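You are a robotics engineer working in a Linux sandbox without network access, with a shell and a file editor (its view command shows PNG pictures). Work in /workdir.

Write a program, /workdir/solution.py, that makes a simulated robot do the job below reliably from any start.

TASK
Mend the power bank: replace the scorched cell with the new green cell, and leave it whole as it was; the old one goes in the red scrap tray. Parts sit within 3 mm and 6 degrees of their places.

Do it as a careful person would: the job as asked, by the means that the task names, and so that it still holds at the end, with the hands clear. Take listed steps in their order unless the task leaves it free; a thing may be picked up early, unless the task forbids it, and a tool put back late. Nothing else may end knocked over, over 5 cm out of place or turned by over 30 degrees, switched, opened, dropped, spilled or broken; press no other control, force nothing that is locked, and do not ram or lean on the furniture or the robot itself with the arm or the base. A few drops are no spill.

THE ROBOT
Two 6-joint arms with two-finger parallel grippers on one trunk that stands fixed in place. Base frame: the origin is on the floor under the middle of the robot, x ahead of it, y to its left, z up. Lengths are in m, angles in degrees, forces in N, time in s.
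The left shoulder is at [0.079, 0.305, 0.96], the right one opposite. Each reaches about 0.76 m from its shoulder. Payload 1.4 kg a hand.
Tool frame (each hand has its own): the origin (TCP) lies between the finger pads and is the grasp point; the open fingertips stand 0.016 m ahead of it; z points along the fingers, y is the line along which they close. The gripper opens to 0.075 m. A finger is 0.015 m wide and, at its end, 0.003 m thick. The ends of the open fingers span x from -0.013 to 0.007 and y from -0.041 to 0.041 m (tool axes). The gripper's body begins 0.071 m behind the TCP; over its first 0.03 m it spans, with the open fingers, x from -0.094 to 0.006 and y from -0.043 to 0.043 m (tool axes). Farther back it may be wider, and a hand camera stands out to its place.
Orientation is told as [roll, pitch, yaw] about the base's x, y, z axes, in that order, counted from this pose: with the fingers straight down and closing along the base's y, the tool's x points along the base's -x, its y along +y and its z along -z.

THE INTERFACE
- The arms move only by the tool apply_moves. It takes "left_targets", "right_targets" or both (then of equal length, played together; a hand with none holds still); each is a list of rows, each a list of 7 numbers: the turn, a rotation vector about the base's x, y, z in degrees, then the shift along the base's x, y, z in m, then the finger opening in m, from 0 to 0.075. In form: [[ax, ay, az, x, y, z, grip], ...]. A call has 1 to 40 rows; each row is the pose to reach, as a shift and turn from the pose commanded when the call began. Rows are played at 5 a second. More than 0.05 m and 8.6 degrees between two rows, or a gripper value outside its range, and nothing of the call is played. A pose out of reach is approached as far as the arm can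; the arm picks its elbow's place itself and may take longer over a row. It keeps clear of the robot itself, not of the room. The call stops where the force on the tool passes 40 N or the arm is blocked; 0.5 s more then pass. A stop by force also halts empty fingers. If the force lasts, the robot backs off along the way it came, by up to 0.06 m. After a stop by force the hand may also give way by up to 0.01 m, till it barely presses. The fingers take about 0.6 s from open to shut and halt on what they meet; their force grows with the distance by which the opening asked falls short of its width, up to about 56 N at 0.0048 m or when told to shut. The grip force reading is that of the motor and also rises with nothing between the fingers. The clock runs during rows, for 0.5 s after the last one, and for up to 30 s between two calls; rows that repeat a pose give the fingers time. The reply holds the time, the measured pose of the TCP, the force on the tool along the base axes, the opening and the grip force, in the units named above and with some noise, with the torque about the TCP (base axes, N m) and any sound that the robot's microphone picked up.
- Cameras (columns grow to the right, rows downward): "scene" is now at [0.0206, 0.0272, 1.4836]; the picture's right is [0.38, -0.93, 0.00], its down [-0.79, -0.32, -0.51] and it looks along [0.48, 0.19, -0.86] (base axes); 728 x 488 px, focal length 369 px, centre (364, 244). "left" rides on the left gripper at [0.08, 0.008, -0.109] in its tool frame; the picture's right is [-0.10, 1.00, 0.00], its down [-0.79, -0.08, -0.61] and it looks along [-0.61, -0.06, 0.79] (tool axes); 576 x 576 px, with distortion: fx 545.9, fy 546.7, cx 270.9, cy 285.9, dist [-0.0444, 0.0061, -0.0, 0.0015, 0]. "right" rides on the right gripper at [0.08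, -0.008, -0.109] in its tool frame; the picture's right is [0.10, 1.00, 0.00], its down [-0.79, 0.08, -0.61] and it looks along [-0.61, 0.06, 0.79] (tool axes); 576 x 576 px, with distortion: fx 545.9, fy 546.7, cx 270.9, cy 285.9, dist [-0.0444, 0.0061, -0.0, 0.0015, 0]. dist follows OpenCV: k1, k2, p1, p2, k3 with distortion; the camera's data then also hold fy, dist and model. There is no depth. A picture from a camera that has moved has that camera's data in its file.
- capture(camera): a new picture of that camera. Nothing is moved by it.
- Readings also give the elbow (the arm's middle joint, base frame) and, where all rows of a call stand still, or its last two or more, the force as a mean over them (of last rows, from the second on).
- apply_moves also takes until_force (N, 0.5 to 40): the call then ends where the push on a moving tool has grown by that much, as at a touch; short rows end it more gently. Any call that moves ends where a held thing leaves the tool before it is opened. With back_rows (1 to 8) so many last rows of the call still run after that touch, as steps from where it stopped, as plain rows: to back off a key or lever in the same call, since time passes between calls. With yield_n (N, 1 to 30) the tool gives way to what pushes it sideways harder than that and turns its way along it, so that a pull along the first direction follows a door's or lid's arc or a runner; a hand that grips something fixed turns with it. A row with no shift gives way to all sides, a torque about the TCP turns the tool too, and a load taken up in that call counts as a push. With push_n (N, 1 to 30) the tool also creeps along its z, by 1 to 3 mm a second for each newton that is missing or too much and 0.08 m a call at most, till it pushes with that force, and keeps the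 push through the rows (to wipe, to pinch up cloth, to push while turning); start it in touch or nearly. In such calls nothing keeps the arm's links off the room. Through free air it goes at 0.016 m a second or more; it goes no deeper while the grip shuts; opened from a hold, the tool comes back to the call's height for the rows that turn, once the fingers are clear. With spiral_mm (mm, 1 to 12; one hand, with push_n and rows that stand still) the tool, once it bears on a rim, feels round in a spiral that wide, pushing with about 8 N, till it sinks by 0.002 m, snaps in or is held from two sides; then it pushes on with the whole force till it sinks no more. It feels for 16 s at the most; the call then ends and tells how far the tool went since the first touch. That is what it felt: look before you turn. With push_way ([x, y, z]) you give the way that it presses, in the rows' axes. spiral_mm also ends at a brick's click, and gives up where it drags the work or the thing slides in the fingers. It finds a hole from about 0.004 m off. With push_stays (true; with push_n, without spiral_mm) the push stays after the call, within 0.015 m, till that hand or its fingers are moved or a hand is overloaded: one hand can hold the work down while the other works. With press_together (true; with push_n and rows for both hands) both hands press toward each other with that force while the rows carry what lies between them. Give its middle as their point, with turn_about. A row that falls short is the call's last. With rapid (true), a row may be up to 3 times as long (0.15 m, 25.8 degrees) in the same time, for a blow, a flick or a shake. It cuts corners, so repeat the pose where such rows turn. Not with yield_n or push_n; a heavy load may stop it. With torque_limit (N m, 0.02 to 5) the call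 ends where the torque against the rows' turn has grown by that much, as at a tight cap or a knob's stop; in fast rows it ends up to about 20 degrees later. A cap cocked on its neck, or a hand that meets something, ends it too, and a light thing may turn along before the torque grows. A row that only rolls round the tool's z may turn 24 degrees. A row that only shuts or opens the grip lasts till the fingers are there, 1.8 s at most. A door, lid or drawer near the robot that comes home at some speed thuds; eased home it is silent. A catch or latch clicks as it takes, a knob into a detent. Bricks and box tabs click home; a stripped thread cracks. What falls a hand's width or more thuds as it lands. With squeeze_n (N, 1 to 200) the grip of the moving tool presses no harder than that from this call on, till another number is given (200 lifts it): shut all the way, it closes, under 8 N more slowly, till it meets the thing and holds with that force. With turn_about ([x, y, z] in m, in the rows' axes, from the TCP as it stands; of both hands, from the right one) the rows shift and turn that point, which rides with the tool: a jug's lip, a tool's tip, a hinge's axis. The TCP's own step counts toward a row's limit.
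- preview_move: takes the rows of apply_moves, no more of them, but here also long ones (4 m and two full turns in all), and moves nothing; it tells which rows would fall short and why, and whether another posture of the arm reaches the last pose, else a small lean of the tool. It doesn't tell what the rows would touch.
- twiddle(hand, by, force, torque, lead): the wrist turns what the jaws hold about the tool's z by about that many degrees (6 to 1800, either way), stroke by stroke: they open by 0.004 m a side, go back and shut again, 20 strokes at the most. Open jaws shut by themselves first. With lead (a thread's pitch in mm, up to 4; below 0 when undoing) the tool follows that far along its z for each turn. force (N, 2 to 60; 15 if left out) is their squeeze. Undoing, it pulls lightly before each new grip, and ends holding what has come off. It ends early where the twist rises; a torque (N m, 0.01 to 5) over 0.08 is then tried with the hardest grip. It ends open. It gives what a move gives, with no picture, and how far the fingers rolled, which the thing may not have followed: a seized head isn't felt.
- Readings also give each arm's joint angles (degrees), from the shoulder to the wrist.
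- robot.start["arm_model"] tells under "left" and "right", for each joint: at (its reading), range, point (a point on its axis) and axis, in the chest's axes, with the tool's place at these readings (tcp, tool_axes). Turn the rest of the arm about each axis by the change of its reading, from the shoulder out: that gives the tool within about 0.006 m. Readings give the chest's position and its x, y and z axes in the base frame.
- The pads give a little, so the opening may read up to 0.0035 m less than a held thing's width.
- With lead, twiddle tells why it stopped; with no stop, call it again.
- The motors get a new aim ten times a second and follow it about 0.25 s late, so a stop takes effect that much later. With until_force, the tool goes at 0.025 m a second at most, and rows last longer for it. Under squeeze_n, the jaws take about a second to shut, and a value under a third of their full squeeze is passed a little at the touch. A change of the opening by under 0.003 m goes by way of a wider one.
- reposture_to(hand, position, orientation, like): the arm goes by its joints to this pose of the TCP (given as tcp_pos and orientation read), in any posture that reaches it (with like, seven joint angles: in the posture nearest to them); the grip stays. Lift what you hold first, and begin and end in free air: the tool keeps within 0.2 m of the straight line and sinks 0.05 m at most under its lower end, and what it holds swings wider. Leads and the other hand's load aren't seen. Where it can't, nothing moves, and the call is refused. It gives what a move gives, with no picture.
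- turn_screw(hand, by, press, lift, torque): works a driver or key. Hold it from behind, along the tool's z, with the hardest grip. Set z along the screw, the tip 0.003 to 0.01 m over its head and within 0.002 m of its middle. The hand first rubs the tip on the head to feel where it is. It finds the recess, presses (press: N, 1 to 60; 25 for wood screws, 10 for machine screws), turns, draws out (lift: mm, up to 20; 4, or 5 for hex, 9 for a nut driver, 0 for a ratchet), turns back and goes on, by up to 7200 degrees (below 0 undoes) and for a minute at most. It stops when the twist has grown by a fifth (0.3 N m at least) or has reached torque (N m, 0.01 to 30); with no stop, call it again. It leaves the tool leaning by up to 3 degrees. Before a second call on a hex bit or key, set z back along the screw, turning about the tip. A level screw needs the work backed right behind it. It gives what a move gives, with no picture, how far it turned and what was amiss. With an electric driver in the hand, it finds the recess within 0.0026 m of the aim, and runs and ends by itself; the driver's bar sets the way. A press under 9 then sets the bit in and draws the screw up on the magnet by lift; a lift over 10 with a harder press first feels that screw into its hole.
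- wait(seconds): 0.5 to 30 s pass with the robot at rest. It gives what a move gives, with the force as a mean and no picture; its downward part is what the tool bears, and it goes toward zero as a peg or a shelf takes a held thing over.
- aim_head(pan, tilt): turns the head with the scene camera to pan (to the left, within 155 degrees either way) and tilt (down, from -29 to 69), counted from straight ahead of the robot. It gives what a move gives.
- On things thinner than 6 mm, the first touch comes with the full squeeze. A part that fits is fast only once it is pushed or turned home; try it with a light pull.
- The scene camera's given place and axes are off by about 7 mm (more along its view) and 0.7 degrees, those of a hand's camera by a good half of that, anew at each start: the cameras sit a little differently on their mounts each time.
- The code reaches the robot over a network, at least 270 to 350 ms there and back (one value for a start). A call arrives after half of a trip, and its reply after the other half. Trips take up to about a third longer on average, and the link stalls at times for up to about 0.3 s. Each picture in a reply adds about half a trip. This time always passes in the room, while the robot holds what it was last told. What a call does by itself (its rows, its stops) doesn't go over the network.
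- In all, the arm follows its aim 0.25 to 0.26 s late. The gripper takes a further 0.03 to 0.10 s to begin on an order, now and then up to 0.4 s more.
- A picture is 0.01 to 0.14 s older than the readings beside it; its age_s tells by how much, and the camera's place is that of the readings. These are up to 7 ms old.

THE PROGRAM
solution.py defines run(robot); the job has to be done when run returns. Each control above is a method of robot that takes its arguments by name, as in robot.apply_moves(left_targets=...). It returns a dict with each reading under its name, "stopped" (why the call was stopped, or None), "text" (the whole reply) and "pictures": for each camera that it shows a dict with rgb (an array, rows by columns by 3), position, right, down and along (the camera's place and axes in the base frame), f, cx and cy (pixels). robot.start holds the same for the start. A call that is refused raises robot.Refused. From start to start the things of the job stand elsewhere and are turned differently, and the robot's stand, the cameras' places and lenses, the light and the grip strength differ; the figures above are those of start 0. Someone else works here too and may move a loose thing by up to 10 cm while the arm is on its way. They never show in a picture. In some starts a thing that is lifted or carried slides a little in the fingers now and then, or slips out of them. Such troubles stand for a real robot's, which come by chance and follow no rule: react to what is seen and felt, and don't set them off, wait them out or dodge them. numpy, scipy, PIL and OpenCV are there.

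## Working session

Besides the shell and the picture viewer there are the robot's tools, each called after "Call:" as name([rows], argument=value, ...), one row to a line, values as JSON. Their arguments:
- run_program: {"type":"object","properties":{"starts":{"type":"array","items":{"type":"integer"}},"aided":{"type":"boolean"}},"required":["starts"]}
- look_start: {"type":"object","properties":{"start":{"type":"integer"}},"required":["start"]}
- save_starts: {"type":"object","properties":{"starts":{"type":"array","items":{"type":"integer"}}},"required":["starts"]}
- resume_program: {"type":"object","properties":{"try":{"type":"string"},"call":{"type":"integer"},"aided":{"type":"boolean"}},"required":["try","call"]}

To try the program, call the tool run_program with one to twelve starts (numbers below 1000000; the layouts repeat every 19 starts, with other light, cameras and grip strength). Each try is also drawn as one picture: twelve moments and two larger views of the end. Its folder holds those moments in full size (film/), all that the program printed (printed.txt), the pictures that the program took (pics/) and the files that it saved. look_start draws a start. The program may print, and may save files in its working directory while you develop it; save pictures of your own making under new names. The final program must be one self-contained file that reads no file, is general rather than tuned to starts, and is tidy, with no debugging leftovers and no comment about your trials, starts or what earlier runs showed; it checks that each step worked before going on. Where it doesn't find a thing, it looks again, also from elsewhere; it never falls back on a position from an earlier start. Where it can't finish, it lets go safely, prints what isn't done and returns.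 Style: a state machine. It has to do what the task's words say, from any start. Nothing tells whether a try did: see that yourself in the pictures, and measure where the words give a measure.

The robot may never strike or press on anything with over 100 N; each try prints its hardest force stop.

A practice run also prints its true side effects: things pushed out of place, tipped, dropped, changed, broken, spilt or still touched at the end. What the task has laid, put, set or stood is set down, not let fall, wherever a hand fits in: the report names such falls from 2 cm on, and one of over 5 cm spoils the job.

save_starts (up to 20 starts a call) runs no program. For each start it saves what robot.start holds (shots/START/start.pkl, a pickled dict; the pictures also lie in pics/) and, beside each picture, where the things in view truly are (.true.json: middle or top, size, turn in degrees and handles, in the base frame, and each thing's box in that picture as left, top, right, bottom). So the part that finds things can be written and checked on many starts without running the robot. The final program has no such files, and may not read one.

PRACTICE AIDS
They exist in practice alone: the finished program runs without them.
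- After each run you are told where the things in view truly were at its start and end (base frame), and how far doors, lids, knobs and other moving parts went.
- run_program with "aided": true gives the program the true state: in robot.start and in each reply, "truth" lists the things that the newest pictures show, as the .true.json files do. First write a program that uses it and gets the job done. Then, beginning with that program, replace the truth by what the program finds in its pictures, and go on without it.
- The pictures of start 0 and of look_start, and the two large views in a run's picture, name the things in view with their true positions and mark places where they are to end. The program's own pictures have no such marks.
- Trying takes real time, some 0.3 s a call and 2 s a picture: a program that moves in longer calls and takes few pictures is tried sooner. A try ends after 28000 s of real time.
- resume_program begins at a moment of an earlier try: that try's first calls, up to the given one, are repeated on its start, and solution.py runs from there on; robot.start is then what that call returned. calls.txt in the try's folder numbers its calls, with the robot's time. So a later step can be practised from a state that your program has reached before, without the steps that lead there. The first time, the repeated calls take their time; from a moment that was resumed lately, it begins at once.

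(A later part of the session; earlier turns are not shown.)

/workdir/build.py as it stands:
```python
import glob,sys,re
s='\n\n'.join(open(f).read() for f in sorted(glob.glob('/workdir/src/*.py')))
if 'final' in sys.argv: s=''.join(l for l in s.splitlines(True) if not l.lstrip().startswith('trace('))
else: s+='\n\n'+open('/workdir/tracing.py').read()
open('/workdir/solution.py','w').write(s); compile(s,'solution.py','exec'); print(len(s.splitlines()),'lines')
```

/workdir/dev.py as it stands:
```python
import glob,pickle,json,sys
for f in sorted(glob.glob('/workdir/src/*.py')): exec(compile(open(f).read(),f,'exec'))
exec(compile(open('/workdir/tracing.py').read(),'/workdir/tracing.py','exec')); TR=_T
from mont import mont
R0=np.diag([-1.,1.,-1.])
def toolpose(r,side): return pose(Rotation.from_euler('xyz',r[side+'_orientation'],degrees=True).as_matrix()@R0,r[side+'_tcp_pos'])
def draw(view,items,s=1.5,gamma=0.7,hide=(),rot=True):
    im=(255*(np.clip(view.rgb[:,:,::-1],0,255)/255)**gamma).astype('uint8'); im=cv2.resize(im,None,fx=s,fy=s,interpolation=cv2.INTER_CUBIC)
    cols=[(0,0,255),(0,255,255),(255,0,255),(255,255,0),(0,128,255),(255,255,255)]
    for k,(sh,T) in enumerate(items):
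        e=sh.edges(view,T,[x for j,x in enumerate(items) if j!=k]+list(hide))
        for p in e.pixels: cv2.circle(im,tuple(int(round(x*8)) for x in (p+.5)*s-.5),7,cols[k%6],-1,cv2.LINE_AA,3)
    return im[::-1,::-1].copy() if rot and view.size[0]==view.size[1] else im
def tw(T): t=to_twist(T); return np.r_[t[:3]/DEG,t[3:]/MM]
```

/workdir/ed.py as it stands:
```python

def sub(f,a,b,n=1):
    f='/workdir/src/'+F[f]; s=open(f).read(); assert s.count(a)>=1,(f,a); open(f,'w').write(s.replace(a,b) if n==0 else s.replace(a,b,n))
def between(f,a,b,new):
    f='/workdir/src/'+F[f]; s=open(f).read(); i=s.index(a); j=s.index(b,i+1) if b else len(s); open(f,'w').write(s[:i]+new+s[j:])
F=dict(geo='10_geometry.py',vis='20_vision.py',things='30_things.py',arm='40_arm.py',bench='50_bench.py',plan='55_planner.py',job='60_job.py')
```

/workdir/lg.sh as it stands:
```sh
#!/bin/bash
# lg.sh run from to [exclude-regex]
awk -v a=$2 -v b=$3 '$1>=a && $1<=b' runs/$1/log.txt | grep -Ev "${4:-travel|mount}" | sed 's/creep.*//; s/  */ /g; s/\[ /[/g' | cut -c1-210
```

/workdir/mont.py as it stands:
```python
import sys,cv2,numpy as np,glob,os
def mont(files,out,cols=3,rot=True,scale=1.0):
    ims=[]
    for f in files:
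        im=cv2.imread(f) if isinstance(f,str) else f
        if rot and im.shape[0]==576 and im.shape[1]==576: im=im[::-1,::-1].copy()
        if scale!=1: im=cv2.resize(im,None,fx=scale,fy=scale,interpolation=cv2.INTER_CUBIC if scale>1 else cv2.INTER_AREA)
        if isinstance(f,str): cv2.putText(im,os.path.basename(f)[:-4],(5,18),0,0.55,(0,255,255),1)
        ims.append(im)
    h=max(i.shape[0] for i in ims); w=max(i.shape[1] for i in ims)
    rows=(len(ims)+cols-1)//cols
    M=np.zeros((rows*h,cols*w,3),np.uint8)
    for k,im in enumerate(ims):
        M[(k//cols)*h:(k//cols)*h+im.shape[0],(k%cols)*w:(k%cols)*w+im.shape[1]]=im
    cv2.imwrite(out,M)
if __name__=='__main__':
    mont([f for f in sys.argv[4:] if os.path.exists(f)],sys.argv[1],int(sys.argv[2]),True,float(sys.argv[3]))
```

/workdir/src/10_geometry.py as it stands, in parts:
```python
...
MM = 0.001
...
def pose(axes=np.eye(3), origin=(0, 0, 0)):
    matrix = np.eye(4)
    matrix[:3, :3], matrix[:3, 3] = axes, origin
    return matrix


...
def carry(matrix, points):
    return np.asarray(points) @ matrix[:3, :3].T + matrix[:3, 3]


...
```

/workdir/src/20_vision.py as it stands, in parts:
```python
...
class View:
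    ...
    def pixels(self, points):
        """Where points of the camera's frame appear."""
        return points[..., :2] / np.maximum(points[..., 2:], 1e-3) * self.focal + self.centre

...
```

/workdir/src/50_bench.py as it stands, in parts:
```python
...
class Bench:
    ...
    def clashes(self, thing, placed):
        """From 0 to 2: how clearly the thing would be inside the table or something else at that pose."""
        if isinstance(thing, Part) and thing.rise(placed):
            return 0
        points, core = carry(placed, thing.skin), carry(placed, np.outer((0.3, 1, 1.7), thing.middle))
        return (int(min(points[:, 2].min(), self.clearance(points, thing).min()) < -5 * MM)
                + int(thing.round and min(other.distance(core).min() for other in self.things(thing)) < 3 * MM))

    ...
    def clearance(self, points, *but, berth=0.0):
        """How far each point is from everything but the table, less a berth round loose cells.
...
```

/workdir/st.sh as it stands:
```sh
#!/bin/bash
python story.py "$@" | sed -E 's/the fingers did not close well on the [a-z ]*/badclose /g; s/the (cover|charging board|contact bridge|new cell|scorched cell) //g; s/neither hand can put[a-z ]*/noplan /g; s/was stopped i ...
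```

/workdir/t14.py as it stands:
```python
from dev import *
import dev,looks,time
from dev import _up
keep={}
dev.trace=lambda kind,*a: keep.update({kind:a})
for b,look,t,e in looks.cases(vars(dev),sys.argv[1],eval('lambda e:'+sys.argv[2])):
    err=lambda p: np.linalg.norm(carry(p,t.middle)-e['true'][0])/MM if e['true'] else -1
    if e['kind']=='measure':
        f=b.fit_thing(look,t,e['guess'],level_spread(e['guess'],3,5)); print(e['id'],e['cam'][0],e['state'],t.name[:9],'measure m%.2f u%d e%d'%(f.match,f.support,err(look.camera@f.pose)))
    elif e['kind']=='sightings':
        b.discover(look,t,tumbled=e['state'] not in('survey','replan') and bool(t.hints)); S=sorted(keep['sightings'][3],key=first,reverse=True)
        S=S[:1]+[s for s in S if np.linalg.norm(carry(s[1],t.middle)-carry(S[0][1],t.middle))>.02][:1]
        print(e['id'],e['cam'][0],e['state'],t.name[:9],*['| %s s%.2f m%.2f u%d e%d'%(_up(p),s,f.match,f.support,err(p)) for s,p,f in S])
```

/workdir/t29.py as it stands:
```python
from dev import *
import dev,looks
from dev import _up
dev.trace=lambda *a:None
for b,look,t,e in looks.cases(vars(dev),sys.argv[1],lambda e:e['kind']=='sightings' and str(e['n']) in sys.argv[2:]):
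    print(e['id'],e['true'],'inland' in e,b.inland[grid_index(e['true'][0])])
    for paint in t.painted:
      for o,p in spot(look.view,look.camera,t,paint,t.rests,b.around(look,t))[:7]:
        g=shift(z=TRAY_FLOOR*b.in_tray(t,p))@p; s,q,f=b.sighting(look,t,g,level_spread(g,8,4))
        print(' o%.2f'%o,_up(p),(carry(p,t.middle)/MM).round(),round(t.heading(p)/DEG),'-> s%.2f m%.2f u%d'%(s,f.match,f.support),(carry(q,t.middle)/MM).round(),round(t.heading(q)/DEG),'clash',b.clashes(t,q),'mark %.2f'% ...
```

```bash
cd /workdir && export OMP_NUM_THREADS=1 OPENBLAS_NUM_THREADS=1 && sed -n 76,255p src/20_vision.py
```

```text
def moved(solids, placed):
    return [solid._replace(corners=carry(placed, solid.corners)) for solid in solids]


class Edges(NamedTuple):
    """Visible edge points of a shape: where they should appear, and how a twist moves them."""
    pixels: np.ndarray
    normals: np.ndarray
    slopes: np.ndarray
    weights: np.ndarray
    inner: np.ndarray
    outer: np.ndarray
    index: np.ndarray


class Shape:
    """A rigid thing made of solids, with points spread along their edges."""

    def __init__(self, *solids, spacing=2.5 * MM, creases=0.3):
        self.solids, self.creases = solids, creases
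        planes, rows = [], []
        for number, solid in enumerate(solids):
            hull = ConvexHull(solid.corners)
            planes.append(np.unique(hull.equations.round(7), axis=0))
            for face, others in enumerate(hull.neighbors):
                for other in others[others > face]:
                    one, two = hull.equations[[face, other], :3]
                    if one @ two > 0.9999 or not solid.trust:
                        continue
                    ends = np.intersect1d(hull.simplices[face], hull.simplices[other])
                    start, end = solid.corners[ends]
                    count = int(np.ceil((np.linalg.norm(end - start) - 0.6 * MM) / spacing))
                    for share in (np.arange(count) + 0.5) / max(count, 1):
                        rows.append((start + share * (end - start), (end - start) / count, one, two,
                                     solid.bevel * (one @ two < 0.5), solid.trust, number, (*ends, share)))
        self.planes = np.vstack(planes).astype(np.float32)
        self.first = np.cumsum([0] + [len(p) for p in planes[:-1]])
        self.corners = np.vstack([solid.corners for solid in solids])
        self.paints = np.array([solid.paint for solid in solids])
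        (self.points, self.steps, self.one, self.two,
         self.bevel, self.trust, self.owner, self.source) = (np.array(column) for column in zip(*rows))

    def silhouette(self, view, placed, paints=range(METAL + 1)):
        """The pixels that the shape's solids of these paints cover."""
        mask = np.zeros(view.rgb.shape[:2], np.uint8)
        for solid in self.solids:
            if solid.paint in paints:
                corners = np.clip(view.pixels(carry(placed, solid.corners)), -5000, 5000)
                cv2.fillConvexPoly(mask, cv2.convexHull(corners.round().astype(np.int32)), 1)
        return mask

    def cast(self, placed, rays):
        """Depth and solid that the camera's rays meet first; `placed` is in the camera's frame."""
        closing = (rays @ placed[:3, :3]).astype(np.float32) @ self.planes[:, :3].T + np.float32(1e-12)
        reach = -(self.planes @ inv(placed)[:, 3]).astype(np.float32) / closing
        enter = np.maximum.reduceat(np.where(closing < 0, reach, 0), self.first, axis=1)
        leave = np.minimum.reduceat(np.where(closing > 0, reach, 9), self.first, axis=1)
        depth = np.where(enter < leave, enter, 9)
        return depth.min(axis=1), depth.argmin(axis=1)

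    def edges(self, view, placed, others):
        """The edge points that neither the shape itself nor the (shape, pose) `others` hide."""
        to_eye = unit(inv(placed)[:3, 3] - self.points)
        one, two = np.sum(self.one * to_eye, axis=1), np.sum(self.two * to_eye, axis=1)
        outline = one * two < 0
        crease = (np.minimum(one, two) > 0) & (np.sum(self.one * self.two, axis=1) < 0.5)
        middle = self.one + self.two
        outward = unit(np.cross(self.steps, to_eye))
        outward *= np.sign(np.sum(outward * middle, axis=1, keepdims=True) + 1e-9)
        points = self.points + self.bevel[:, None] * (np.where(outline[:, None], outward, unit(middle)) - middle)
        seen = carry(placed, points)
        index = np.flatnonzero((outline | crease) & view.shows(view.pixels(seen)) & (seen[:, 2] > 0.02))
        points, seen, outward = points[index], seen[index], outward[index]
        pixels = view.pixels(seen)
        across = (outward @ placed[:3, :3].T)[:, :2]
        normals = unit(across)
        lengths = np.linalg.norm(view.pixels(seen + self.steps[index] @ placed[:3, :3].T) - pixels, axis=1)
        scale = view.focal[0] / seen[:, 2] / np.linalg.norm(across, axis=1)
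        beside = (1.5 + 0.5 * self.bevel[index] * scale)[:, None] * normals
        rays = np.column_stack([(np.vstack([pixels - beside, pixels + beside]) - view.centre) / view.focal,
                                np.ones(2 * len(index))])
        depth, solid = self.cast(placed, rays)
        paint = np.where(depth < 9, self.paints[solid], TABLE)
        for shape, where in others:
            other_depth, other_solid = shape.cast(where, rays)
            nearer = other_depth < depth
            depth[nearer], solid[nearer], paint[nearer] = other_depth[nearer], -1, shape.paints[other_solid[nearer]]
        depth, solid, paint = depth.reshape(2, -1), solid.reshape(2, -1), paint.reshape(2, -1)
        keep = (solid[0] == self.owner[index]) & (depth[0] < 9) & (depth[1] > seen[:, 2] - 6 / scale)
        weights = self.trust[index] * np.minimum(lengths / 6, 1.5) * np.where(paint[0] == paint[1], self.creases, 1)
        slopes = np.hstack([np.cross(points, outward), outward]) * scale[:, None]
        keep &= weights > 0
        return Edges(*(column[keep] for column in (pixels, normals, slopes, weights, paint[0], paint[1], index)))


def edge_evidence(view, edges, reach):
    """Across each edge point: how well each step in the picture suits it (0 to 1), and its exact offset."""
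    offsets = np.arange(-reach - 3, reach + 4)
    line = edges.pixels[:, None] + offsets[:, None] * edges.normals[:, None]
    along = (edges.normals[:, ::-1] * (1, -1))[:, None]
    colour = np.mean([sample(view.rgb, line + k * along) for k in (-2, -1, 0, 1, 2)], axis=0)
    slope = gaussian_filter1d(colour ** 2, 0.9, axis=1, order=1)
    steep = np.linalg.norm(slope, axis=2)
    before, here, after = steep[:, 2:-4], steep[:, 3:-3], steep[:, 4:-2]
    peak = (here > before) & (here >= after) & view.shows(line[:, 3:-3], 2)
    exact = offsets[3:-3] + np.where(peak, 0.5 * (after - before) / (2 * here - before - after + 1e-6), 0)
    level = colour[:, 3:-3].mean(axis=2) + 1
    strength = here ** 2 / (here ** 2 + ((3 + 0.06 * level) * level) ** 2)

    like = sample(view.like, line)
    like = np.dstack([like] + [1 - like.max(axis=2) * (paint not in (CHARRED, METAL)) for paint in range(BLACK, METAL + 1)])
    rows = np.arange(len(line))
    inner, outer = like[rows, :, edges.inner], like[rows, :, edges.outer]
    inner_hue, outer_hue = (edges.inner < BLACK)[:, None], (edges.outer < BLACK)[:, None]
    change = np.maximum(inner_hue * (inner[:, :-6] - inner[:, 6:]), outer_hue * (outer[:, 6:] - outer[:, :-6]))
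    both = np.minimum(inner[:, :-6], outer[:, 6:])
    brighter = np.sign(edges.outer - edges.inner) * (np.maximum(edges.inner, edges.outer) < METAL)
    ordered = 0.5 + 0.5 * brighter[:, None] * np.sign(slope[:, 3:-3].sum(axis=2))
    hued = (inner_hue | outer_hue) & ((edges.inner != edges.outer) & (edges.inner != CHARRED))[:, None]
    suits = np.where(hued, np.clip(1.5 * change, 0, 1), both * ordered)
    return peak * strength * (0.15 + 0.85 * suits), exact


class Fit(NamedTuple):
    """A shape's pose in the camera's frame, what the picture alone tells of it, and how well it matches."""
    pose: np.ndarray
    information: np.ndarray
    gradient: np.ndarray
    match: float
    support: float


def search(edges, evidence, mean, covariance, draws):
    """The twist that lays most edges on evidence, by drawing ever more narrowly from the prior."""
    reach = evidence.shape[1] // 2
    chance = np.random.default_rng(0)
    rows = chance.permutation(len(evidence))[:400]
    precision, root = np.linalg.inv(covariance), np.linalg.cholesky(covariance)
    slopes = edges.slopes[rows].T.astype(np.float32)
    stiffness = slopes @ slopes.T / len(rows)
    best = mean[None]
    for blur in np.geomspace(max(reach / 8, 1.5), 1.0, 4):
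        table = gaussian_filter1d(maximum_filter1d(evidence[rows], 2 * int(blur) + 1, axis=1), blur, axis=1)
        table = np.pad(table * edges.weights[rows, None], ((0, 0), (1, 1))).astype(np.float32)
        twists = np.vstack([best, best[chance.integers(len(best), size=draws)]
                            + chance.standard_normal((draws, 6)) @ root.T])
        columns = np.clip(twists.astype(np.float32) @ slopes + reach + 1.5, 0, 2 * reach + 2).astype(np.int32)
        score = table[np.arange(len(rows)), columns].sum(axis=1) / edges.weights[rows].sum()
        score -= 0.002 * np.sum((twists - mean) @ precision * (twists - mean), axis=1)
        best = twists[np.argsort(-score)[:30]]
        root = np.linalg.cholesky(np.linalg.inv(2 * precision + 3 * stiffness / blur ** 2))
    return best[0]


def fit(view, shape, guess, covariance, others=()):
    """Lay the shape's edges on the picture's, from a guess with the given covariance (in the shape's frame)."""
    placed, precision = guess, np.linalg.inv(covariance)
    for share, blur in ((1.0, 2.0), (0.3, 1.5), (0, 1.0), (0, 0.8)):
        edges = shape.edges(view, placed, others)
        if edges.weights.sum() < 3:
            return Fit(guess, np.zeros((6, 6)), np.zeros(6), 0.0, 0.0)
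        back = to_twist(inv(placed) @ guess)
        doubt = np.sqrt(np.mean(np.sum(edges.slopes @ covariance * edges.slopes, axis=1)))
        evidence, exact = edge_evidence(view, edges, int(np.clip(3 * share * doubt, 5, 90)))
        twist = np.zeros(6)
        if share * doubt > 1.5:
            twist = search(edges, evidence, twist, covariance * share ** 2, 2500 if share == 1 else 800)
        for _ in range(8):
            miss = exact - (edges.slopes @ twist)[:, None]
            pull = evidence * np.exp(-0.5 * (miss / blur) ** 2)
            total = pull.sum(axis=1)
            weighted = edges.slopes.T * edges.weights * total / (total + 0.2) / 1.2 ** 2
            information = weighted @ edges.slopes
            gradient = weighted @ ((pull * miss).sum(axis=1) / (total + 1e-9))
            step = np.linalg.solve(information + precision, gradient + precision @ (back - twist))
            twist, gradient = twist + step, gradient - information @ step
        placed = placed @ from_twist(twist)
    support = float(edges.weights @ np.minimum(total / (total + 0.2) * 1.2, 1))
    return Fit(placed, information, gradient, support / edges.weights.sum(), support)
```

```bash
cd /workdir && export OMP_NUM_THREADS=1 OPENBLAS_NUM_THREADS=1 && cat > p.py <<'EOF'
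from ed import *
sub('vis','''            if solid.paint in paints:
                corners = np.clip(view.pixels(carry(placed, solid.corners)), -5000, 5000)
                cv2.fillConvexPoly(mask, cv2.convexHull(corners.round().astype(np.int32)), 1)
''','''            corners = carry(placed, solid.corners)
            ahead = corners[:, 2] > NEAREST
            if solid.paint in paints and ahead.any():
                cuts = [one + (two - one) * (NEAREST - one[2]) / (two[2] - one[2])
                        for one in corners[~ahead] for two in corners[ahead]]
                outline = view.pixels(np.vstack([corners[ahead], *cuts]))
                cv2.fillConvexPoly(mask, cv2.convexHull(outline.round().astype(np.int32)), 1)
''')
sub('vis','(seen[:, 2] > 0.02))','(seen[:, 2] > NEAREST))')
sub('vis','''np.float32)


def chroma''','''np.float32)
NEAREST = 0.02


def chroma''')
EOF
PYTHONPATH=. python p.py; python t29.py 023_start87 109;  (timeout 550 python t14.py 023_start60 "e['kind']=='sightings' and e['name']=='scorched cell' and e['n']<120" &  timeout 550 python t14.py 023_start69 "e['kind']=='sightings' and e['name']=='new cell' and e['n']>100" > v/2.txt; wait); cat v/2.txt
```

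```text
023/87/109 (array([-0.04, -0.12,  0.01]), -107.0, 90) True 0.0263671875
 o0.87 +x0 [ -30. -119.    9.] -15 -> s0.95 m0.71 u28 [ -35. -120.   13.] -17 clash 0 mark 0.43
 o0.87 -x0 [ -29. -118.    9.] 165 -> s0.80 m0.50 u28 [ -32. -121.   13.] -17 clash 0 mark 0.44
 o0.48 -z0 [ -36. -124.   33.] -90 -> s-0.45 m0.26 u16 [ -38. -127.   36.] -95 clash 1 mark -0.40
 o0.48 +z0 [ -36. -124.   33.] 0 -> s-0.59 m0.18 u15 [ -24. -130.   37.] -108 clash 1 mark -0.52
 o0.27 -x0 [157. -80.   9.] 105 -> s-0.25 m0.79 u21 [157. -83.   8.] -88 clash 1 mark -0.47
 o0.27 +x0 [157. -80.   9.] -75 -> s-0.23 m0.80 u22 [155. -84.   9.] -88 clash 1 mark -0.46
 o0.21 -x0 [208. -88.   9.] 105 -> s-0.79 m0.32 u5 [211. -85.   9.] -81 clash 1 mark -0.49
023/60/100 s search scorched 
023/60/102 r search scorched 
023/60/104 r search scorched 
023/60/106 r search scorched 
023/60/108 r search scorched 
023/60/110 r search scorched 
023/60/112 r search scorched 
023/60/114 r search scorched 
023/60/116 r search scorched 
023/60/118 r search scorched  | -y0 s0.98 m0.84 u26 e1
023/69/196 s search new cell
023/69/198 l search new cell
023/69/200 l search new cell
023/69/202 l search new cell
023/69/204 l search new cell
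023/69/206 l search new cell
023/69/208 l search new cell
023/69/210 l search new cell
023/69/212 l search new cell
023/69/214 l search new cell
023/69/216 l search new cell
023/69/218 l search new cell
023/69/220 l approach new cell | +x7 s1.04 m0.92 u49 e-1 | +x0 s0.85 m0.59 u32 e-1
023/69/224 s search new cell | +x0 s1.05 m0.85 u7 e-1 | +x0 s0.82 m0.84 u7 e-1
023/69/226 l search new cell | +x0 s0.89 m0.76 u54 e-1 | +x0 s0.76 m0.46 u33 e-1
023/69/228 l approach new cell | +x0 s0.89 m0.44 u44 e-1 | +x3 s0.82 m0.77 u60 e-1
023/69/231 s search new cell | +x0 s1.03 m0.86 u7 e-1 | +x0 s0.81 m0.64 u5 e-1
023/69/233 l search new cell | +x0 s1.05 m0.75 u53 e-1 | +x0 s0.76 m0.45 u32 e-1
023/69/235 l approach new cell | +x1 s0.93 m0.64 u72 e-1 | +x0 s0.88 m0.44 u44 e-1
023/69/238 s search new cell | +x0 s1.03 m0.86 u7 e-1 | +x0 s0.80 m0.63 u5 e-1
023/69/240 l search new cell | +x0 s1.06 m0.75 u54 e-1 | +x0 s0.76 m0.45 u32 e-1
023/69/242 l approach new cell | +x2 s0.90 m0.87 u60 e-1 | +x0 s0.89 m0.45 u45 e-1
023/69/246 s search new cell | +x0 s1.04 m0.87 u7 e-1 | +x0 s0.80 m0.63 u5 e-1
023/69/248 l search new cell | +x0 s1.05 m0.74 u52 e-1 | +x0 s0.75 m0.45 u31 e-1
023/69/250 l approach new cell | +x1 s0.90 m0.86 u60 e-1 | +x0 s0.83 m0.43 u41 e-1
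023/69/254 s search new cell | +x0 s1.03 m0.86 u7 e-1 | +x1 s0.79 m0.80 u7 e-1
023/69/256 l search new cell | +x0 s1.05 m0.75 u54 e-1 | +x0 s0.76 m0.45 u32 e-1
023/69/258 l approach new cell | +x0 s0.88 m0.44 u43 e-1 | +x11 s0.87 m0.55 u63 e-1
023/69/261 s search new cell | +x0 s1.05 m0.87 u7 e-1 | +x0 s0.93 m0.86 u7 e-1
023/69/263 l search new cell | +x0 s1.05 m0.75 u53 e-1 | +x0 s0.76 m0.46 u32 e-1
023/69/265 l approach new cell | +x1 s0.90 m0.87 u59 e-1 | +x0 s0.81 m0.44 u42 e-1
023/69/269 s search new cell | +x0 s0.98 m0.81 u6 e-1 | +x0 s0.80 m0.84 u7 e-1
023/69/271 l search new cell | +x0 s1.06 m0.75 u53 e-1 | +x0 s0.77 m0.46 u32 e-1
023/69/273 l approach new cell | +x5 s0.88 m0.57 u66 e-1 | +x0 s0.73 m0.52 u36 e-1
023/69/276 s search new cell | +x0 s1.04 m0.86 u7 e-1 | +x0 s0.83 m0.86 u7 e-1
023/69/278 l search new cell | +x0 s1.05 m0.75 u53 e-1 | +x0 s0.75 m0.44 u31 e-1
023/69/282 l approach new cell | +x0 s0.96 m0.65 u58 e-1 | +x0 s0.78 m0.46 u41 e-1
023/69/292 s search new cell | +x0 s1.00 m0.82 u6 e-1 | +x0 s0.83 m0.87 u7 e-1
023/69/294 l search new cell | +x0 s1.05 m0.74 u53 e-1 | +x0 s0.77 m0.46 u33 e-1
023/69/296 l approach new cell | +x1 s0.95 m0.87 u70 e-1 | +x0 s0.94 m0.65 u46 e-1
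023/69/300 s search new cell | +x0 s1.03 m0.85 u7 e-1 | +x0 s0.80 m0.64 u5 e-1
023/69/302 l search new cell | +x0 s1.04 m0.73 u52 e-1 | +x0 s0.75 m0.45 u32 e-1
023/69/304 l approach new cell | +x2 s0.97 m0.87 u49 e-1 | +x0 s0.87 m0.60 u32 e-1
023/69/308 s search new cell | +x0 s1.03 m0.86 u7 e-1 | +x0 s0.83 m0.86 u7 e-1
023/69/310 l search new cell | +x0 s1.05 m0.74 u53 e-1 | +x0 s0.76 m0.45 u32 e-1
023/69/314 l approach new cell | +x0 s0.99 m0.68 u61 e-1 | +x0 s0.80 m0.48 u44 e-1
```

```bash
cd /workdir && python mont.py v/a.png 3 0.55 runs/023_start69/f0220.jpg runs/023_start69/f0226.jpg runs/023_start69/f0282.jpg 2>&1 | tail -1; ./lg.sh 023_start69 185 220 'travel|mount| mv |vise|==' | cut -c1-170
```

```text
 189 measure scrap tray False 0.51 9 [0.01 -0.01 0.61 -0.53 0.75 -0. ] mid [-185.77 -61.85 11.96] TRUE [-199.4 -79.2 12. ] yaw -1.0 tilt 0
 189 sightings scrap tray | +z0 s1.24 m0.93 [-200. -79. 12.] | +z0 s0.78 m0.50 [-186. -62. 12.] TRUE [-199.4 -79.2 12. ] yaw -1.0 tilt 0
 189 measure cover True 0.82 26 [-0.01 -0.03 -0.02 0.16 -0.01 -0.05] mid [-0.11 -130.67 39.87] TRUE [0.71 -130.81 39. ] yaw 0.0 tilt 0
 189 measure charging board True 0.76 21 [0.02 -0. 0.02 0.06 -0.62 -0.02] mid [-184.56 35.04 10.56] TRUE [-186.68 41.01 8. ] yaw 0.0 tilt 0
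 189 measure contact bridge True 0.74 29 [0.02 -0. 0.14 -0.36 -0.02 0.01] mid [143.38 -163.47 6.5 ] TRUE [145.66 -161.22 4. ] yaw 0.0 tilt 0
 191 sightings scrap tray | +z0 s1.25 m0.93 [-200. -79. 12.] | +z0 s1.24 m0.93 [-200. -79. 12.] TRUE [-199.4 -79.2 12. ] yaw -1.0 tilt 0
 193 sightings scrap tray | +z0 s1.30 m0.88 [-203. -79. 10.] | +z0 s1.29 m0.88 [-203. -79. 10.] TRUE [-199.4 -79.2 12. ] yaw -1.0 tilt 0
 196 sightings new cell 
 198 sightings new cell 
 200 sightings new cell 
 202 sightings new cell 
 204 sightings new cell 
 206 sightings new cell 
 208 sightings new cell 
 210 sightings new cell 
 212 sightings new cell 
 214 sightings new cell 
 216 sightings new cell 
 218 sightings new cell | +y35 s0.89 m0.93 [-180. 43. 9.] | -y35 s0.81 m0.93 [-180. 43. 9.] 
 218 plan new cell 51.87 left tool z [0.26 0. -0.97] at [11.07 0. 35.05] goal +x0 [69. -69. 69. 264. -7. 9.]
 220 measure new cell False 0.16 7 [-0.3 0.01 -0. 0.01 2.98 3.4 ] mid [-183.79 45.94 8.94] 
 220 sightings new cell | +x7 s1.04 m0.92 [-130. 54. 42.] | +x0 s0.85 m0.59 [-136. 55. 9.] 
```

View /workdir/v/a.png

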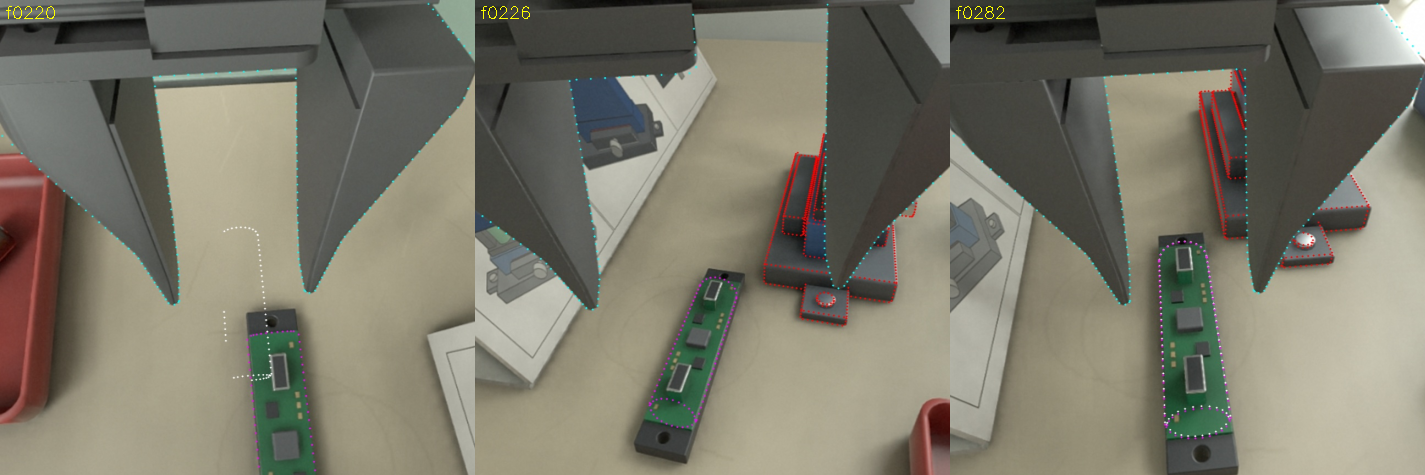

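```bash
cd /workdir && export OMP_NUM_THREADS=1 OPENBLAS_NUM_THREADS=1 && cat > p.py <<'EOF'
from ed import *
sub('bench','''"""From 0 to 2: how clearly the thing would be inside the table or something else at that pose."""''','''"""From 0 to 2: how clearly the thing would float at that pose, or be inside something."""''')
sub('bench','int(min(points[:, 2].min(), self.clearance(points, thing).min()) < -5 * MM)','int(not -5 * MM < min(points[:, 2].min(), self.clearance(points, thing).min()) < 0.015)')
EOF
PYTHONPATH=. python p.py; cat t19.py; timeout 500 python t19.py 021 | tail -15; python build.py
```

```text
from dev import *
import dev,looks
keep={}
dev.trace=lambda kind,*a: keep.update({kind:a})
n=0
for b,look,t,e in looks.cases(vars(dev),sys.argv[1],lambda e:e['state']=='survey'):
    if t is b.tray: b.map_table(look); inland=b.inland
    b.inland=inland
    ok=b.discover(look,t,tumbled=False); n+=1
    err=np.linalg.norm(carry(t.pose,t.middle)-e['true'][0])/MM if ok and e['true'] else -1
    if not 0<=err<9: print(e['id'],t.name,ok,round(err),e['true'] and (e['true'][0]/MM).round(),ok and (t.pose[:2,3]/MM).round())
print(n)
0
1992 lines
```

```bash
cd /workdir && export OMP_NUM_THREADS=1 OPENBLAS_NUM_THREADS=1 && (timeout 500 python t19.py 022 | tail -5 & timeout 500 python t19.py 023 | tail -5; wait)
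```

```text
022/111/4 scrap tray True -1 None [  48. -116.]
022/132/4 new cell False -1 [25. 47. 33.] False
24
023/86/4 scrap tray True -1 None [  57. -118.]
023/86/4 new cell True 13 [54. 93. 33.] [49. 81.]
023/87/4 new cell False -1 [-11.  93.  33.] False
023/94/4 new cell False -1 [25. 47. 33.] False
24
```

Call:
run_program(starts=[200,201,202,203,204,205,206,207,208,212,213,214], aided=true)

```text
start 200: the program ran to its end; ended at 729 s after 318 calls; force stops 0; side effects: none; picture: runs/024_start200/film.png
truly, at the start (base frame, m): new green cell middle [0.606, 0.275, 0.763], turned 98.0 degrees; blue cover middle [0.502, 0.247, 0.807], turned -45.0 degrees; red scrap tray top [0.458, 0.122, 0.734], turned 162.0 degrees; red scrap tray middle [0.458, 0.122, 0.742], turned 162.0 degrees; white cell holder middle [0.58, 0.071, 0.739], turned -45.0 degrees
truly, at the end (base frame, m): blue cover middle [0.502, 0.247, 0.807], turned -45.0 degrees; scorched cell middle [0.458, 0.122, 0.767], turned -37.0 degrees; red scrap tray top [0.458, 0.122, 0.734], turned 162.0 degrees; red column knob middle [0.195, 0.654, 0.739], turned -45.0 degrees; small monitor middle [0.29, 0.693, 0.775], turned -45.0 degrees; wooden monitor holder middle [0.29, 0.693, 0.739], turned -45.0 degrees
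carry_over: the left arm was stopped in row 25 (left hand): the held thing left the tool; the commanded pose is now the measured one
approach: the contact bridge is not where it was
insert: the cover is stuck on its guides
The power bank is mended.

start 201: the program ran to its end; ended at 636 s after 291 calls; force stops 0; side effects: none; picture: runs/024_start201/film.png
truly, at the start (base frame, m): new green cell middle [0.489, 0.32, 0.763], turned -81.0 degrees; blue cover middle [0.431, 0.247, 0.807], turned -45.0 degrees; red scrap tray top [0.353, 0.195, 0.734], turned -60.0 degrees; red scrap tray middle [0.353, 0.195, 0.742], turned -60.0 degrees; power bank leaflet middle [0.556, 0.483, 0.863], turned -43.0 degrees; white cell holder middle [0.509, 0.071, 0.739], turned -45.0 degrees; silver lens adapter middle [0.064, 0.594, 0.742], turned -45.0 degrees
truly, at the end (base frame, m): blue cover middle [0.431, 0.247, 0.807], turned -45.0 degrees; scorched cell middle [0.352, 0.195, 0.767], turned -41.0 degrees; red scrap tray top [0.353, 0.195, 0.734], turned -60.0 degrees; small monitor middle [0.219, 0.693, 0.775], turned -45.0 degrees; wooden monitor holder middle [0.219, 0.693, 0.739], turned -45.0 degrees; zoom lens middle [0.007, 0.651, 0.776], turned -45.0 degrees; power bank leaflet middle [0.556, 0.483, 0.863], turned -43.0 degrees; red scrap tray middle [0.353, 0.195, 0.742], turned -60.0 degrees
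insert: the left arm was stopped in row 5 (left hand): the held thing left the tool; the commanded pose is now the measured one
line_up: the left arm was stopped in row 10 (left hand): the held thing left the tool; the commanded pose is now the measured one
The power bank is mended.

start 202: the program ran to its end; ended at 500 s after 238 calls; force stops 0; side effects: none; picture: runs/024_start202/film.png
truly, at the start (base frame, m): new green cell middle [0.578, 0.287, 0.763], turned 108.0 degrees; blue cover middle [0.431, 0.318, 0.807], turned -45.0 degrees; red scrap tray top [0.233, 0.403, 0.734], turned -45.0 degrees; red scrap tray middle [0.233, 0.403, 0.742], turned -45.0 degrees; white cell holder middle [0.509, 0.141, 0.739], turned -45.0 degrees; power bank leaflet middle [0.626, 0.455, 0.863], turned -41.0 degrees
truly, at the end (base frame, m): blue cover middle [0.431, 0.318, 0.807], turned -45.0 degrees; scorched cell middle [0.234, 0.402, 0.767], turned 96.0 degrees; red scrap tray top [0.233, 0.403, 0.734], turned -45.0 degrees; red scrap tray middle [0.233, 0.403, 0.742], turned -45.0 degrees; zoom lens middle [0.007, 0.721, 0.776], turned -45.0 degrees
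The power bank is mended.

start 203: the program ran to its end; ended at 561 s after 283 calls; force stops 0; side effects: none; picture: runs/024_start203/film.png
truly, at the start (base frame, m): new green cell middle [0.366, -0.136, 0.763], turned 108.0 degrees; blue cover middle [0.48, -0.03, 0.807], turned -90.0 degrees; red scrap tray top [0.4, 0.17, 0.734], turned -90.0 degrees; red scrap tray middle [0.4, 0.17, 0.742], turned -90.0 degrees; white cell holder middle [0.41, -0.21, 0.739], turned -90.0 degrees
truly, at the end (base frame, m): blue cover middle [0.48, -0.03, 0.807], turned -90.0 degrees; scorched cell middle [0.403, 0.15, 0.767], turned -130.0 degrees; red scrap tray top [0.4, 0.17, 0.734], turned -90.0 degrees; white cell holder middle [0.41, -0.21, 0.739], turned -90.0 degrees; silver lens adapter middle [0.465, 0.475, 0.742], turned -90.0 degrees; red scrap tray middle [0.4, 0.17, 0.742], turned -90.0 degrees; zoom lens middle [0.465, 0.555, 0.776], turned -90.0 degrees; red column knob middle [0.55, 0.475, 0.739], turned -90.0 degrees; blue camera middle [0.55, 0.555, 0.75], turned -90.0 degrees; small monitor middle [0.645, 0.435, 0.775], turned -90.0 degrees
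grasp: the fingers did not close well on the charging board
grasp: the fingers did not close well on the contact bridge
set_down: the way is out of the right arm's reach
The power bank is mended.

start 204: the program ran to its end; ended at 521 s after 260 calls; force stops 0; side effects: none; picture: runs/024_start204/film.png
truly, at the start (base frame, m): new green cell middle [0.278, -0.134, 0.763], turned 117.0 degrees; blue cover middle [0.48, -0.03, 0.807], turned -90.0 degrees; red scrap tray top [0.4, 0.17, 0.734], turned -90.0 degrees; red scrap tray middle [0.4, 0.17, 0.742], turned -90.0 degrees; white cell holder middle [0.41, -0.21, 0.739], turned -90.0 degrees
truly, at the end (base frame, m): blue cover middle [0.48, -0.03, 0.807], turned -90.0 degrees; scorched cell middle [0.399, 0.171, 0.767], turned -129.0 degrees; red scrap tray top [0.4, 0.17, 0.734], turned -90.0 degrees; white cell holder middle [0.41, -0.21, 0.739], turned -90.0 degrees; red scrap tray middle [0.4, 0.17, 0.742], turned -90.0 degrees; silver lens adapter middle [0.465, 0.475, 0.742], turned -90.0 degrees; zoom lens middle [0.465, 0.555, 0.776], turned -90.0 degrees; red column knob middle [0.55, 0.475, 0.739], turned -90.0 degrees; blue camera middle [0.55, 0.555, 0.75], turned -90.0 degrees; small monitor middle [0.645, 0.435, 0.775], turned -90.0 degrees
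The power bank is mended.

start 205: the program ran to its end; ended at 686 s after 303 calls; force stops 0; side effects: none; picture: runs/024_start205/film.png
truly, at the start (base frame, m): new green cell middle [0.449, -0.176, 0.763], turned 121.0 degrees; blue cover middle [0.53, -0.18, 0.807], turned -90.0 degrees; red scrap tray top [0.45, 0.02, 0.734], turned -90.0 degrees; red scrap tray middle [0.45, 0.02, 0.742], turned -90.0 degrees; white cell holder middle [0.46, -0.36, 0.739], turned -90.0 degrees; silver lens adapter middle [0.515, 0.325, 0.742], turned -90.0 degrees
truly, at the end (base frame, m): new green cell middle [0.53, -0.19, 0.783], turned 121.0 degrees; blue cover middle [0.53, -0.18, 0.807], turned -90.0 degrees; scorched cell middle [0.449, 0.028, 0.767], turned -90.0 degrees; red scrap tray top [0.45, 0.02, 0.734], turned -90.0 degrees; zoom lens middle [0.515, 0.405, 0.776], turned -90.0 degrees; silver lens adapter middle [0.515, 0.325, 0.742], turned -90.0 degrees; white cell holder middle [0.46, -0.36, 0.739], turned -90.0 degrees; red column knob middle [0.6, 0.325, 0.739], turned -90.0 degrees; blue camera middle [0.6, 0.405, 0.75], turned -90.0 degrees; focus arm middle [0.556, 0.51, 0.744], turned -90.0 degrees; red scrap tray middle [0.45, 0.02, 0.742], turned -90.0 degrees
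grasp: the fingers did not close well on the contact bridge
carry_over: the right arm was stopped in row 8 (right hand): the held thing left the tool; the commanded pose is now the measured one
The power bank is mended.

start 206: the program ran to its end; ended at 495 s after 232 calls; force stops 0; side effects: none; picture: runs/024_start206/film.png
truly, at the start (base frame, m): new green cell middle [0.624, 0.029, 0.763], turned 75.0 degrees; blue cover middle [0.502, 0.247, 0.807], turned -45.0 degrees; red scrap tray top [0.453, 0.131, 0.734], turned -78.0 degrees; red scrap tray middle [0.453, 0.131, 0.742], turned -78.0 degrees; white cell holder middle [0.58, 0.071, 0.739], turned -45.0 degrees; power bank leaflet middle [0.711, 0.456, 0.863], turned -41.0 degrees
truly, at the end (base frame, m): blue cover middle [0.502, 0.247, 0.807], turned -45.0 degrees; scorched cell middle [0.455, 0.13, 0.767], turned -39.0 degrees; red scrap tray top [0.453, 0.131, 0.734], turned -78.0 degrees; small monitor middle [0.29, 0.693, 0.775], turned -45.0 degrees; wooden monitor holder middle [0.29, 0.693, 0.739], turned -45.0 degrees
The power bank is mended.

start 207: the program ran to its end; ended at 502 s after 244 calls; force stops 0; side effects: none; picture: runs/024_start207/film.png
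truly, at the start (base frame, m): new green cell middle [0.405, -0.122, 0.763], turned -22.0 degrees; blue cover middle [0.48, -0.13, 0.807], turned -90.0 degrees; red scrap tray top [0.4, 0.07, 0.734], turned -90.0 degrees; red scrap tray middle [0.4, 0.07, 0.742], turned -90.0 degrees; white cell holder middle [0.41, -0.31, 0.739], turned -90.0 degrees; power bank leaflet middle [0.668, -0.146, 0.863], turned -93.0 degrees
truly, at the end (base frame, m): new green cell middle [0.48, -0.14, 0.783], turned -22.0 degrees; blue cover middle [0.48, -0.13, 0.807], turned -90.0 degrees; scorched cell middle [0.401, 0.074, 0.767], turned -90.0 degrees; red scrap tray top [0.4, 0.07, 0.734], turned -90.0 degrees; zoom lens middle [0.465, 0.455, 0.776], turned -90.0 degrees; white cell holder middle [0.41, -0.31, 0.739], turned -90.0 degrees; silver lens adapter middle [0.465, 0.375, 0.742], turned -90.0 degrees; red column knob middle [0.55, 0.375, 0.739], turned -90.0 degrees; red scrap tray middle [0.4, 0.07, 0.742], turned -90.0 degrees; blue camera middle [0.55, 0.455, 0.75], turned -90.0 degrees; focus arm middle [0.506, 0.56, 0.744], turned -90.0 degrees; small monitor middle [0.645, 0.335, 0.775], turned -90.0 degrees
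The power bank is mended.

start 208: the program ran to its end; ended at 517 s after 243 calls; force stops 0; side effects: none; picture: runs/024_start208/film.png
truly, at the start (base frame, m): new green cell middle [0.482, 0.334, 0.763], turned -37.0 degrees; blue cover middle [0.431, 0.318, 0.807], turned -45.0 degrees; red scrap tray top [0.233, 0.403, 0.734], turned -45.0 degrees; red scrap tray middle [0.233, 0.403, 0.742], turned -45.0 degrees; power bank leaflet middle [0.584, 0.557, 0.863], turned -52.0 degrees; white cell holder middle [0.509, 0.141, 0.739], turned -45.0 degrees; silver lens adapter middle [0.064, 0.665, 0.742], turned -45.0 degrees
truly, at the end (base frame, m): blue cover middle [0.431, 0.318, 0.807], turned -45.0 degrees; scorched cell middle [0.251, 0.383, 0.767], turned -66.0 degrees; red scrap tray top [0.233, 0.403, 0.734], turned -45.0 degrees; red scrap tray middle [0.233, 0.403, 0.742], turned -45.0 degrees; zoom lens middle [0.007, 0.721, 0.776], turned -45.0 degrees; power bank leaflet middle [0.584, 0.557, 0.863], turned -52.0 degrees
The power bank is mended.

start 212: the program ran to its end; ended at 17 s after 10 calls; force stops 0; side effects: none; picture: runs/024_start212/film.png
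truly, at the start (base frame, m): new green cell middle [0.29, -0.147, 0.763], turned 127.0 degrees; blue cover middle [0.48, -0.03, 0.807], turned -90.0 degrees; red scrap tray top [0.4, 0.17, 0.734], turned -90.0 degrees; red scrap tray middle [0.4, 0.17, 0.742], turned -90.0 degrees; white cell holder middle [0.41, -0.21, 0.739], turned -90.0 degrees
truly, at the end (base frame, m): new green cell middle [0.29, -0.147, 0.763], turned 127.0 degrees; blue cover middle [0.48, -0.03, 0.807], turned -90.0 degrees; red scrap tray top [0.4, 0.17, 0.734], turned -90.0 degrees; red scrap tray middle [0.4, 0.17, 0.742], turned -90.0 degrees; white cell holder middle [0.41, -0.21, 0.739], turned -90.0 degrees
The power bank is nowhere to be seen.
Not done: putting the cover on the table.
Not done: putting the charging board on the table.
Not done: putting the contact bridge on the table.
Not done: putting the scorched cell in the scrap tray.
Not done: putting the new cell in the power bank.
Not done: putting the contact bridge in the power bank.
Not done: putting the charging board in the power bank.
Not done: putting the cover in the power bank.

start 213: the program ran to its end; ended at 518 s after 245 calls; force stops 0; side effects: none; picture: runs/024_start213/film.png
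truly, at the start (base frame, m): new green cell middle [0.511, -0.172, 0.763], turned 179.0 degrees; blue cover middle [0.48, -0.03, 0.807], turned -90.0 degrees; red scrap tray top [0.4, 0.17, 0.734], turned -90.0 degrees; red scrap tray middle [0.4, 0.17, 0.742], turned -90.0 degrees; white cell holder middle [0.41, -0.21, 0.739], turned -90.0 degrees; power bank leaflet middle [0.702, -0.124, 0.863], turned -71.0 degrees
truly, at the end (base frame, m): blue cover middle [0.48, -0.03, 0.807], turned -90.0 degrees; scorched cell middle [0.401, 0.149, 0.767], turned -110.0 degrees; red scrap tray top [0.4, 0.17, 0.734], turned -90.0 degrees; white cell holder middle [0.41, -0.21, 0.739], turned -90.0 degrees; red scrap tray middle [0.4, 0.17, 0.742], turned -90.0 degrees; silver lens adapter middle [0.465, 0.475, 0.742], turned -90.0 degrees; zoom lens middle [0.465, 0.555, 0.776], turned -90.0 degrees; red column knob middle [0.55, 0.475, 0.739], turned -90.0 degrees; blue camera middle [0.55, 0.555, 0.75], turned -90.0 degrees; small monitor middle [0.645, 0.435, 0.775], turned -90.0 degrees
The power bank is mended.

start 214: the program ran to its end; ended at 573 s after 285 calls; force stops 0; side effects: none; picture: runs/024_start214/film.png
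truly, at the start (base frame, m): new green cell middle [0.48, -0.171, 0.763], turned -26.0 degrees; blue cover middle [0.48, -0.03, 0.807], turned -90.0 degrees; red scrap tray top [0.4, 0.17, 0.734], turned -90.0 degrees; white cell holder middle [0.41, -0.21, 0.739], turned -90.0 degrees; red scrap tray middle [0.4, 0.17, 0.742], turned -90.0 degrees; power bank leaflet middle [0.66, -0.032, 0.863], turned -84.0 degrees
truly, at the end (base frame, m): new green cell middle [0.48, -0.041, 0.783], turned -26.0 degrees; blue cover middle [0.48, -0.03, 0.807], turned -90.0 degrees; scorched cell middle [0.404, 0.148, 0.767], turned -129.0 degrees; red scrap tray top [0.4, 0.17, 0.734], turned -90.0 degrees; white cell holder middle [0.41, -0.21, 0.739], turned -90.0 degrees; red scrap tray middle [0.4, 0.17, 0.742], turned -90.0 degrees; silver lens adapter middle [0.465, 0.475, 0.742], turned -90.0 degrees; zoom lens middle [0.465, 0.555, 0.776], turned -90.0 degrees; red column knob middle [0.55, 0.475, 0.739], turned -90.0 degrees; small monitor middle [0.645, 0.435, 0.775], turned -90.0 degrees
grasp: the fingers did not close well on the contact bridge
grasp: the fingers did not close well on the contact bridge
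set_down: the way is out of the right arm's reach
The power bank is mended.
```

```bash
cd /workdir && cat runs/024_start212/log.txt; ls runs/024_start212 runs/024_start212/pics; grep -h "bank [0-9]" runs/02[0-4]*/log.txt | awk '{print $3,$4}' | sort | tr '\n' ';'; ./st.sh 024
```

```text
   0 == find_bank None None cpu 1
   0    bank 0.66 0.54
   0    bank 0.39 0.3
   2    bank 0.66 0.48
   2    bank 0.47 0.32
   4    bank 0.66 0.51
   4    bank 0.42 0.35
   4    bank 0.3 0.32
   6    bank 0.55 0.36
   6    bank 0.21 0.3
   8    bank 0.58 0.38
   8    bank 0.42 0.29
   8    bank 0.37 0.29
  10    bank 0.56 0.39
  10    bank 0.22 0.29
  10 == report None None cpu 5
runs/024_start212:
calls.txt
film
film.png
log.txt
looks.pkl
pics
printed.txt
rec.pkl
solution.py

runs/024_start212/pics:
000_left.json
000_left.png
000_right.json
000_right.png
000_scene.json
000_scene.png
002_scene.json
002_scene.png
004_scene.json
004_scene.png
006_scene.json
006_scene.png
008_scene.json
008_scene.png
010_scene.json
010_scene.png
0.21 0.3;0.22 0.29;0.22 0.3;0.23 0.27;0.3 0.32;0.37 0.29;0.39 0.3;0.42 0.29;0.42 0.35;0.47 0.32;0.55 0.36;0.56 0.39;0.58 0.38;0.66 0.48;0.66 0.51;0.66 0.54;0.73 0.43;0.73 0.62;0.73 0.67;0.73 0.67;0.83 0.72;0.83 0.72;0.87 0.67;0.87 0.67;0.87 0.82;0.88 0.74;0.88 0.78;0.88 0.79;0.89 0.81;0.89 0.82;0.89 0.83;0.9 0.82;0.9 0.82;0.9 0.82;0.9 0.82;0.9 0.82;0.91 0.68;0.91 0.76;0.91 0.77;0.91 0.77;0.91 0.78;0.91 0.78;0.91 0.78;0.91 0.79;0.91 0.81;0.91 0.84;0.91 0.84;0.91 0.84;0.92 0.75;0.92 0.79;0.92 0.8;0.92 0.8;0.92 0.81;0.92 0.81;0.92 0.81;0.92 0.81;0.92 0.84;0.93 0.78;0.93 0.78;0.93 0.79;0.93 0.79;0.93 0.85;# 024_start200 cpu 126 (+z0 m0.88 [54 93 32]) l2>+z0 !74 the left arm  25 (left hand) (+z0 m0.90 [-190 -16 4]) l2>+z0 !89 gone (+z0 m0.80 [-246 -54 4]) l3>+z0 (+z0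 m0.50 [57 -120 39]) l3>+z0 (+z0 m0.70 [54 93 32]) l1>+z0 !277 is stuck on its guides
# 024_start201 cpu 114 (+z0 m0.54 [-19 -93 37]) l2>+z0 !120 the left arm  5 (left hand): (+z0 m0.88 [10 -0 53]) l3>+z0 !210 the left arm  10 (left hand) (+z0 m0.90 [-154 85 8]) l3>+z0
# 024_start202 cpu 79 (+z0 m0.47 [-203 -80 36]) l2>+z0
# 024_start203 cpu 92 !43 badclose !84 badclose !126 the way is out of the right arm's reach (+z0 m0.54 [-180 -77 40]) r3>+z0
# 024_start204 cpu 84 (+z0 m0.54 [-205 -79 37]) r2>+z0 (+z0 m0.65 [104 -202 32]) r2>+z0
# 024_start205 cpu 174 (+z0 m0.59 [-208 -83 39]) r6>+z0 (+z0 m0.64 [-5 -80 32]) r3>+z0 !160 badclose (+z0 m0.88 [193 42 4]) r4>+z0 !256 the right arm  8 (right hand (+z0 m0.78 [-3 -190 40]) r7>+z0
# 024_start206 cpu 85 (+z0 m0.50 [49 -116 38]) l4>+z0 (+z0 m0.67 [239 -69 31]) l1>+z0
# 024_start207 cpu 79 (+z0 m0.50 [-206 -80 36]) r2>+z0
# 024_start208 cpu 80 (+z0 m0.72 [25 46 33]) l1>+z0
# 024_start212 cpu 5
# 024_start213 cpu 86 (+z0 m0.55 [-178 -79 41]) r3>+z0
# 024_start214 cpu 95 !69 badclose !123 the way is out of the right arm's reach (+z0 m0.51 [-179 -77 40]) r3>+z0 (+z0 m0.70 [139 -0 31]) r3>+z0
```

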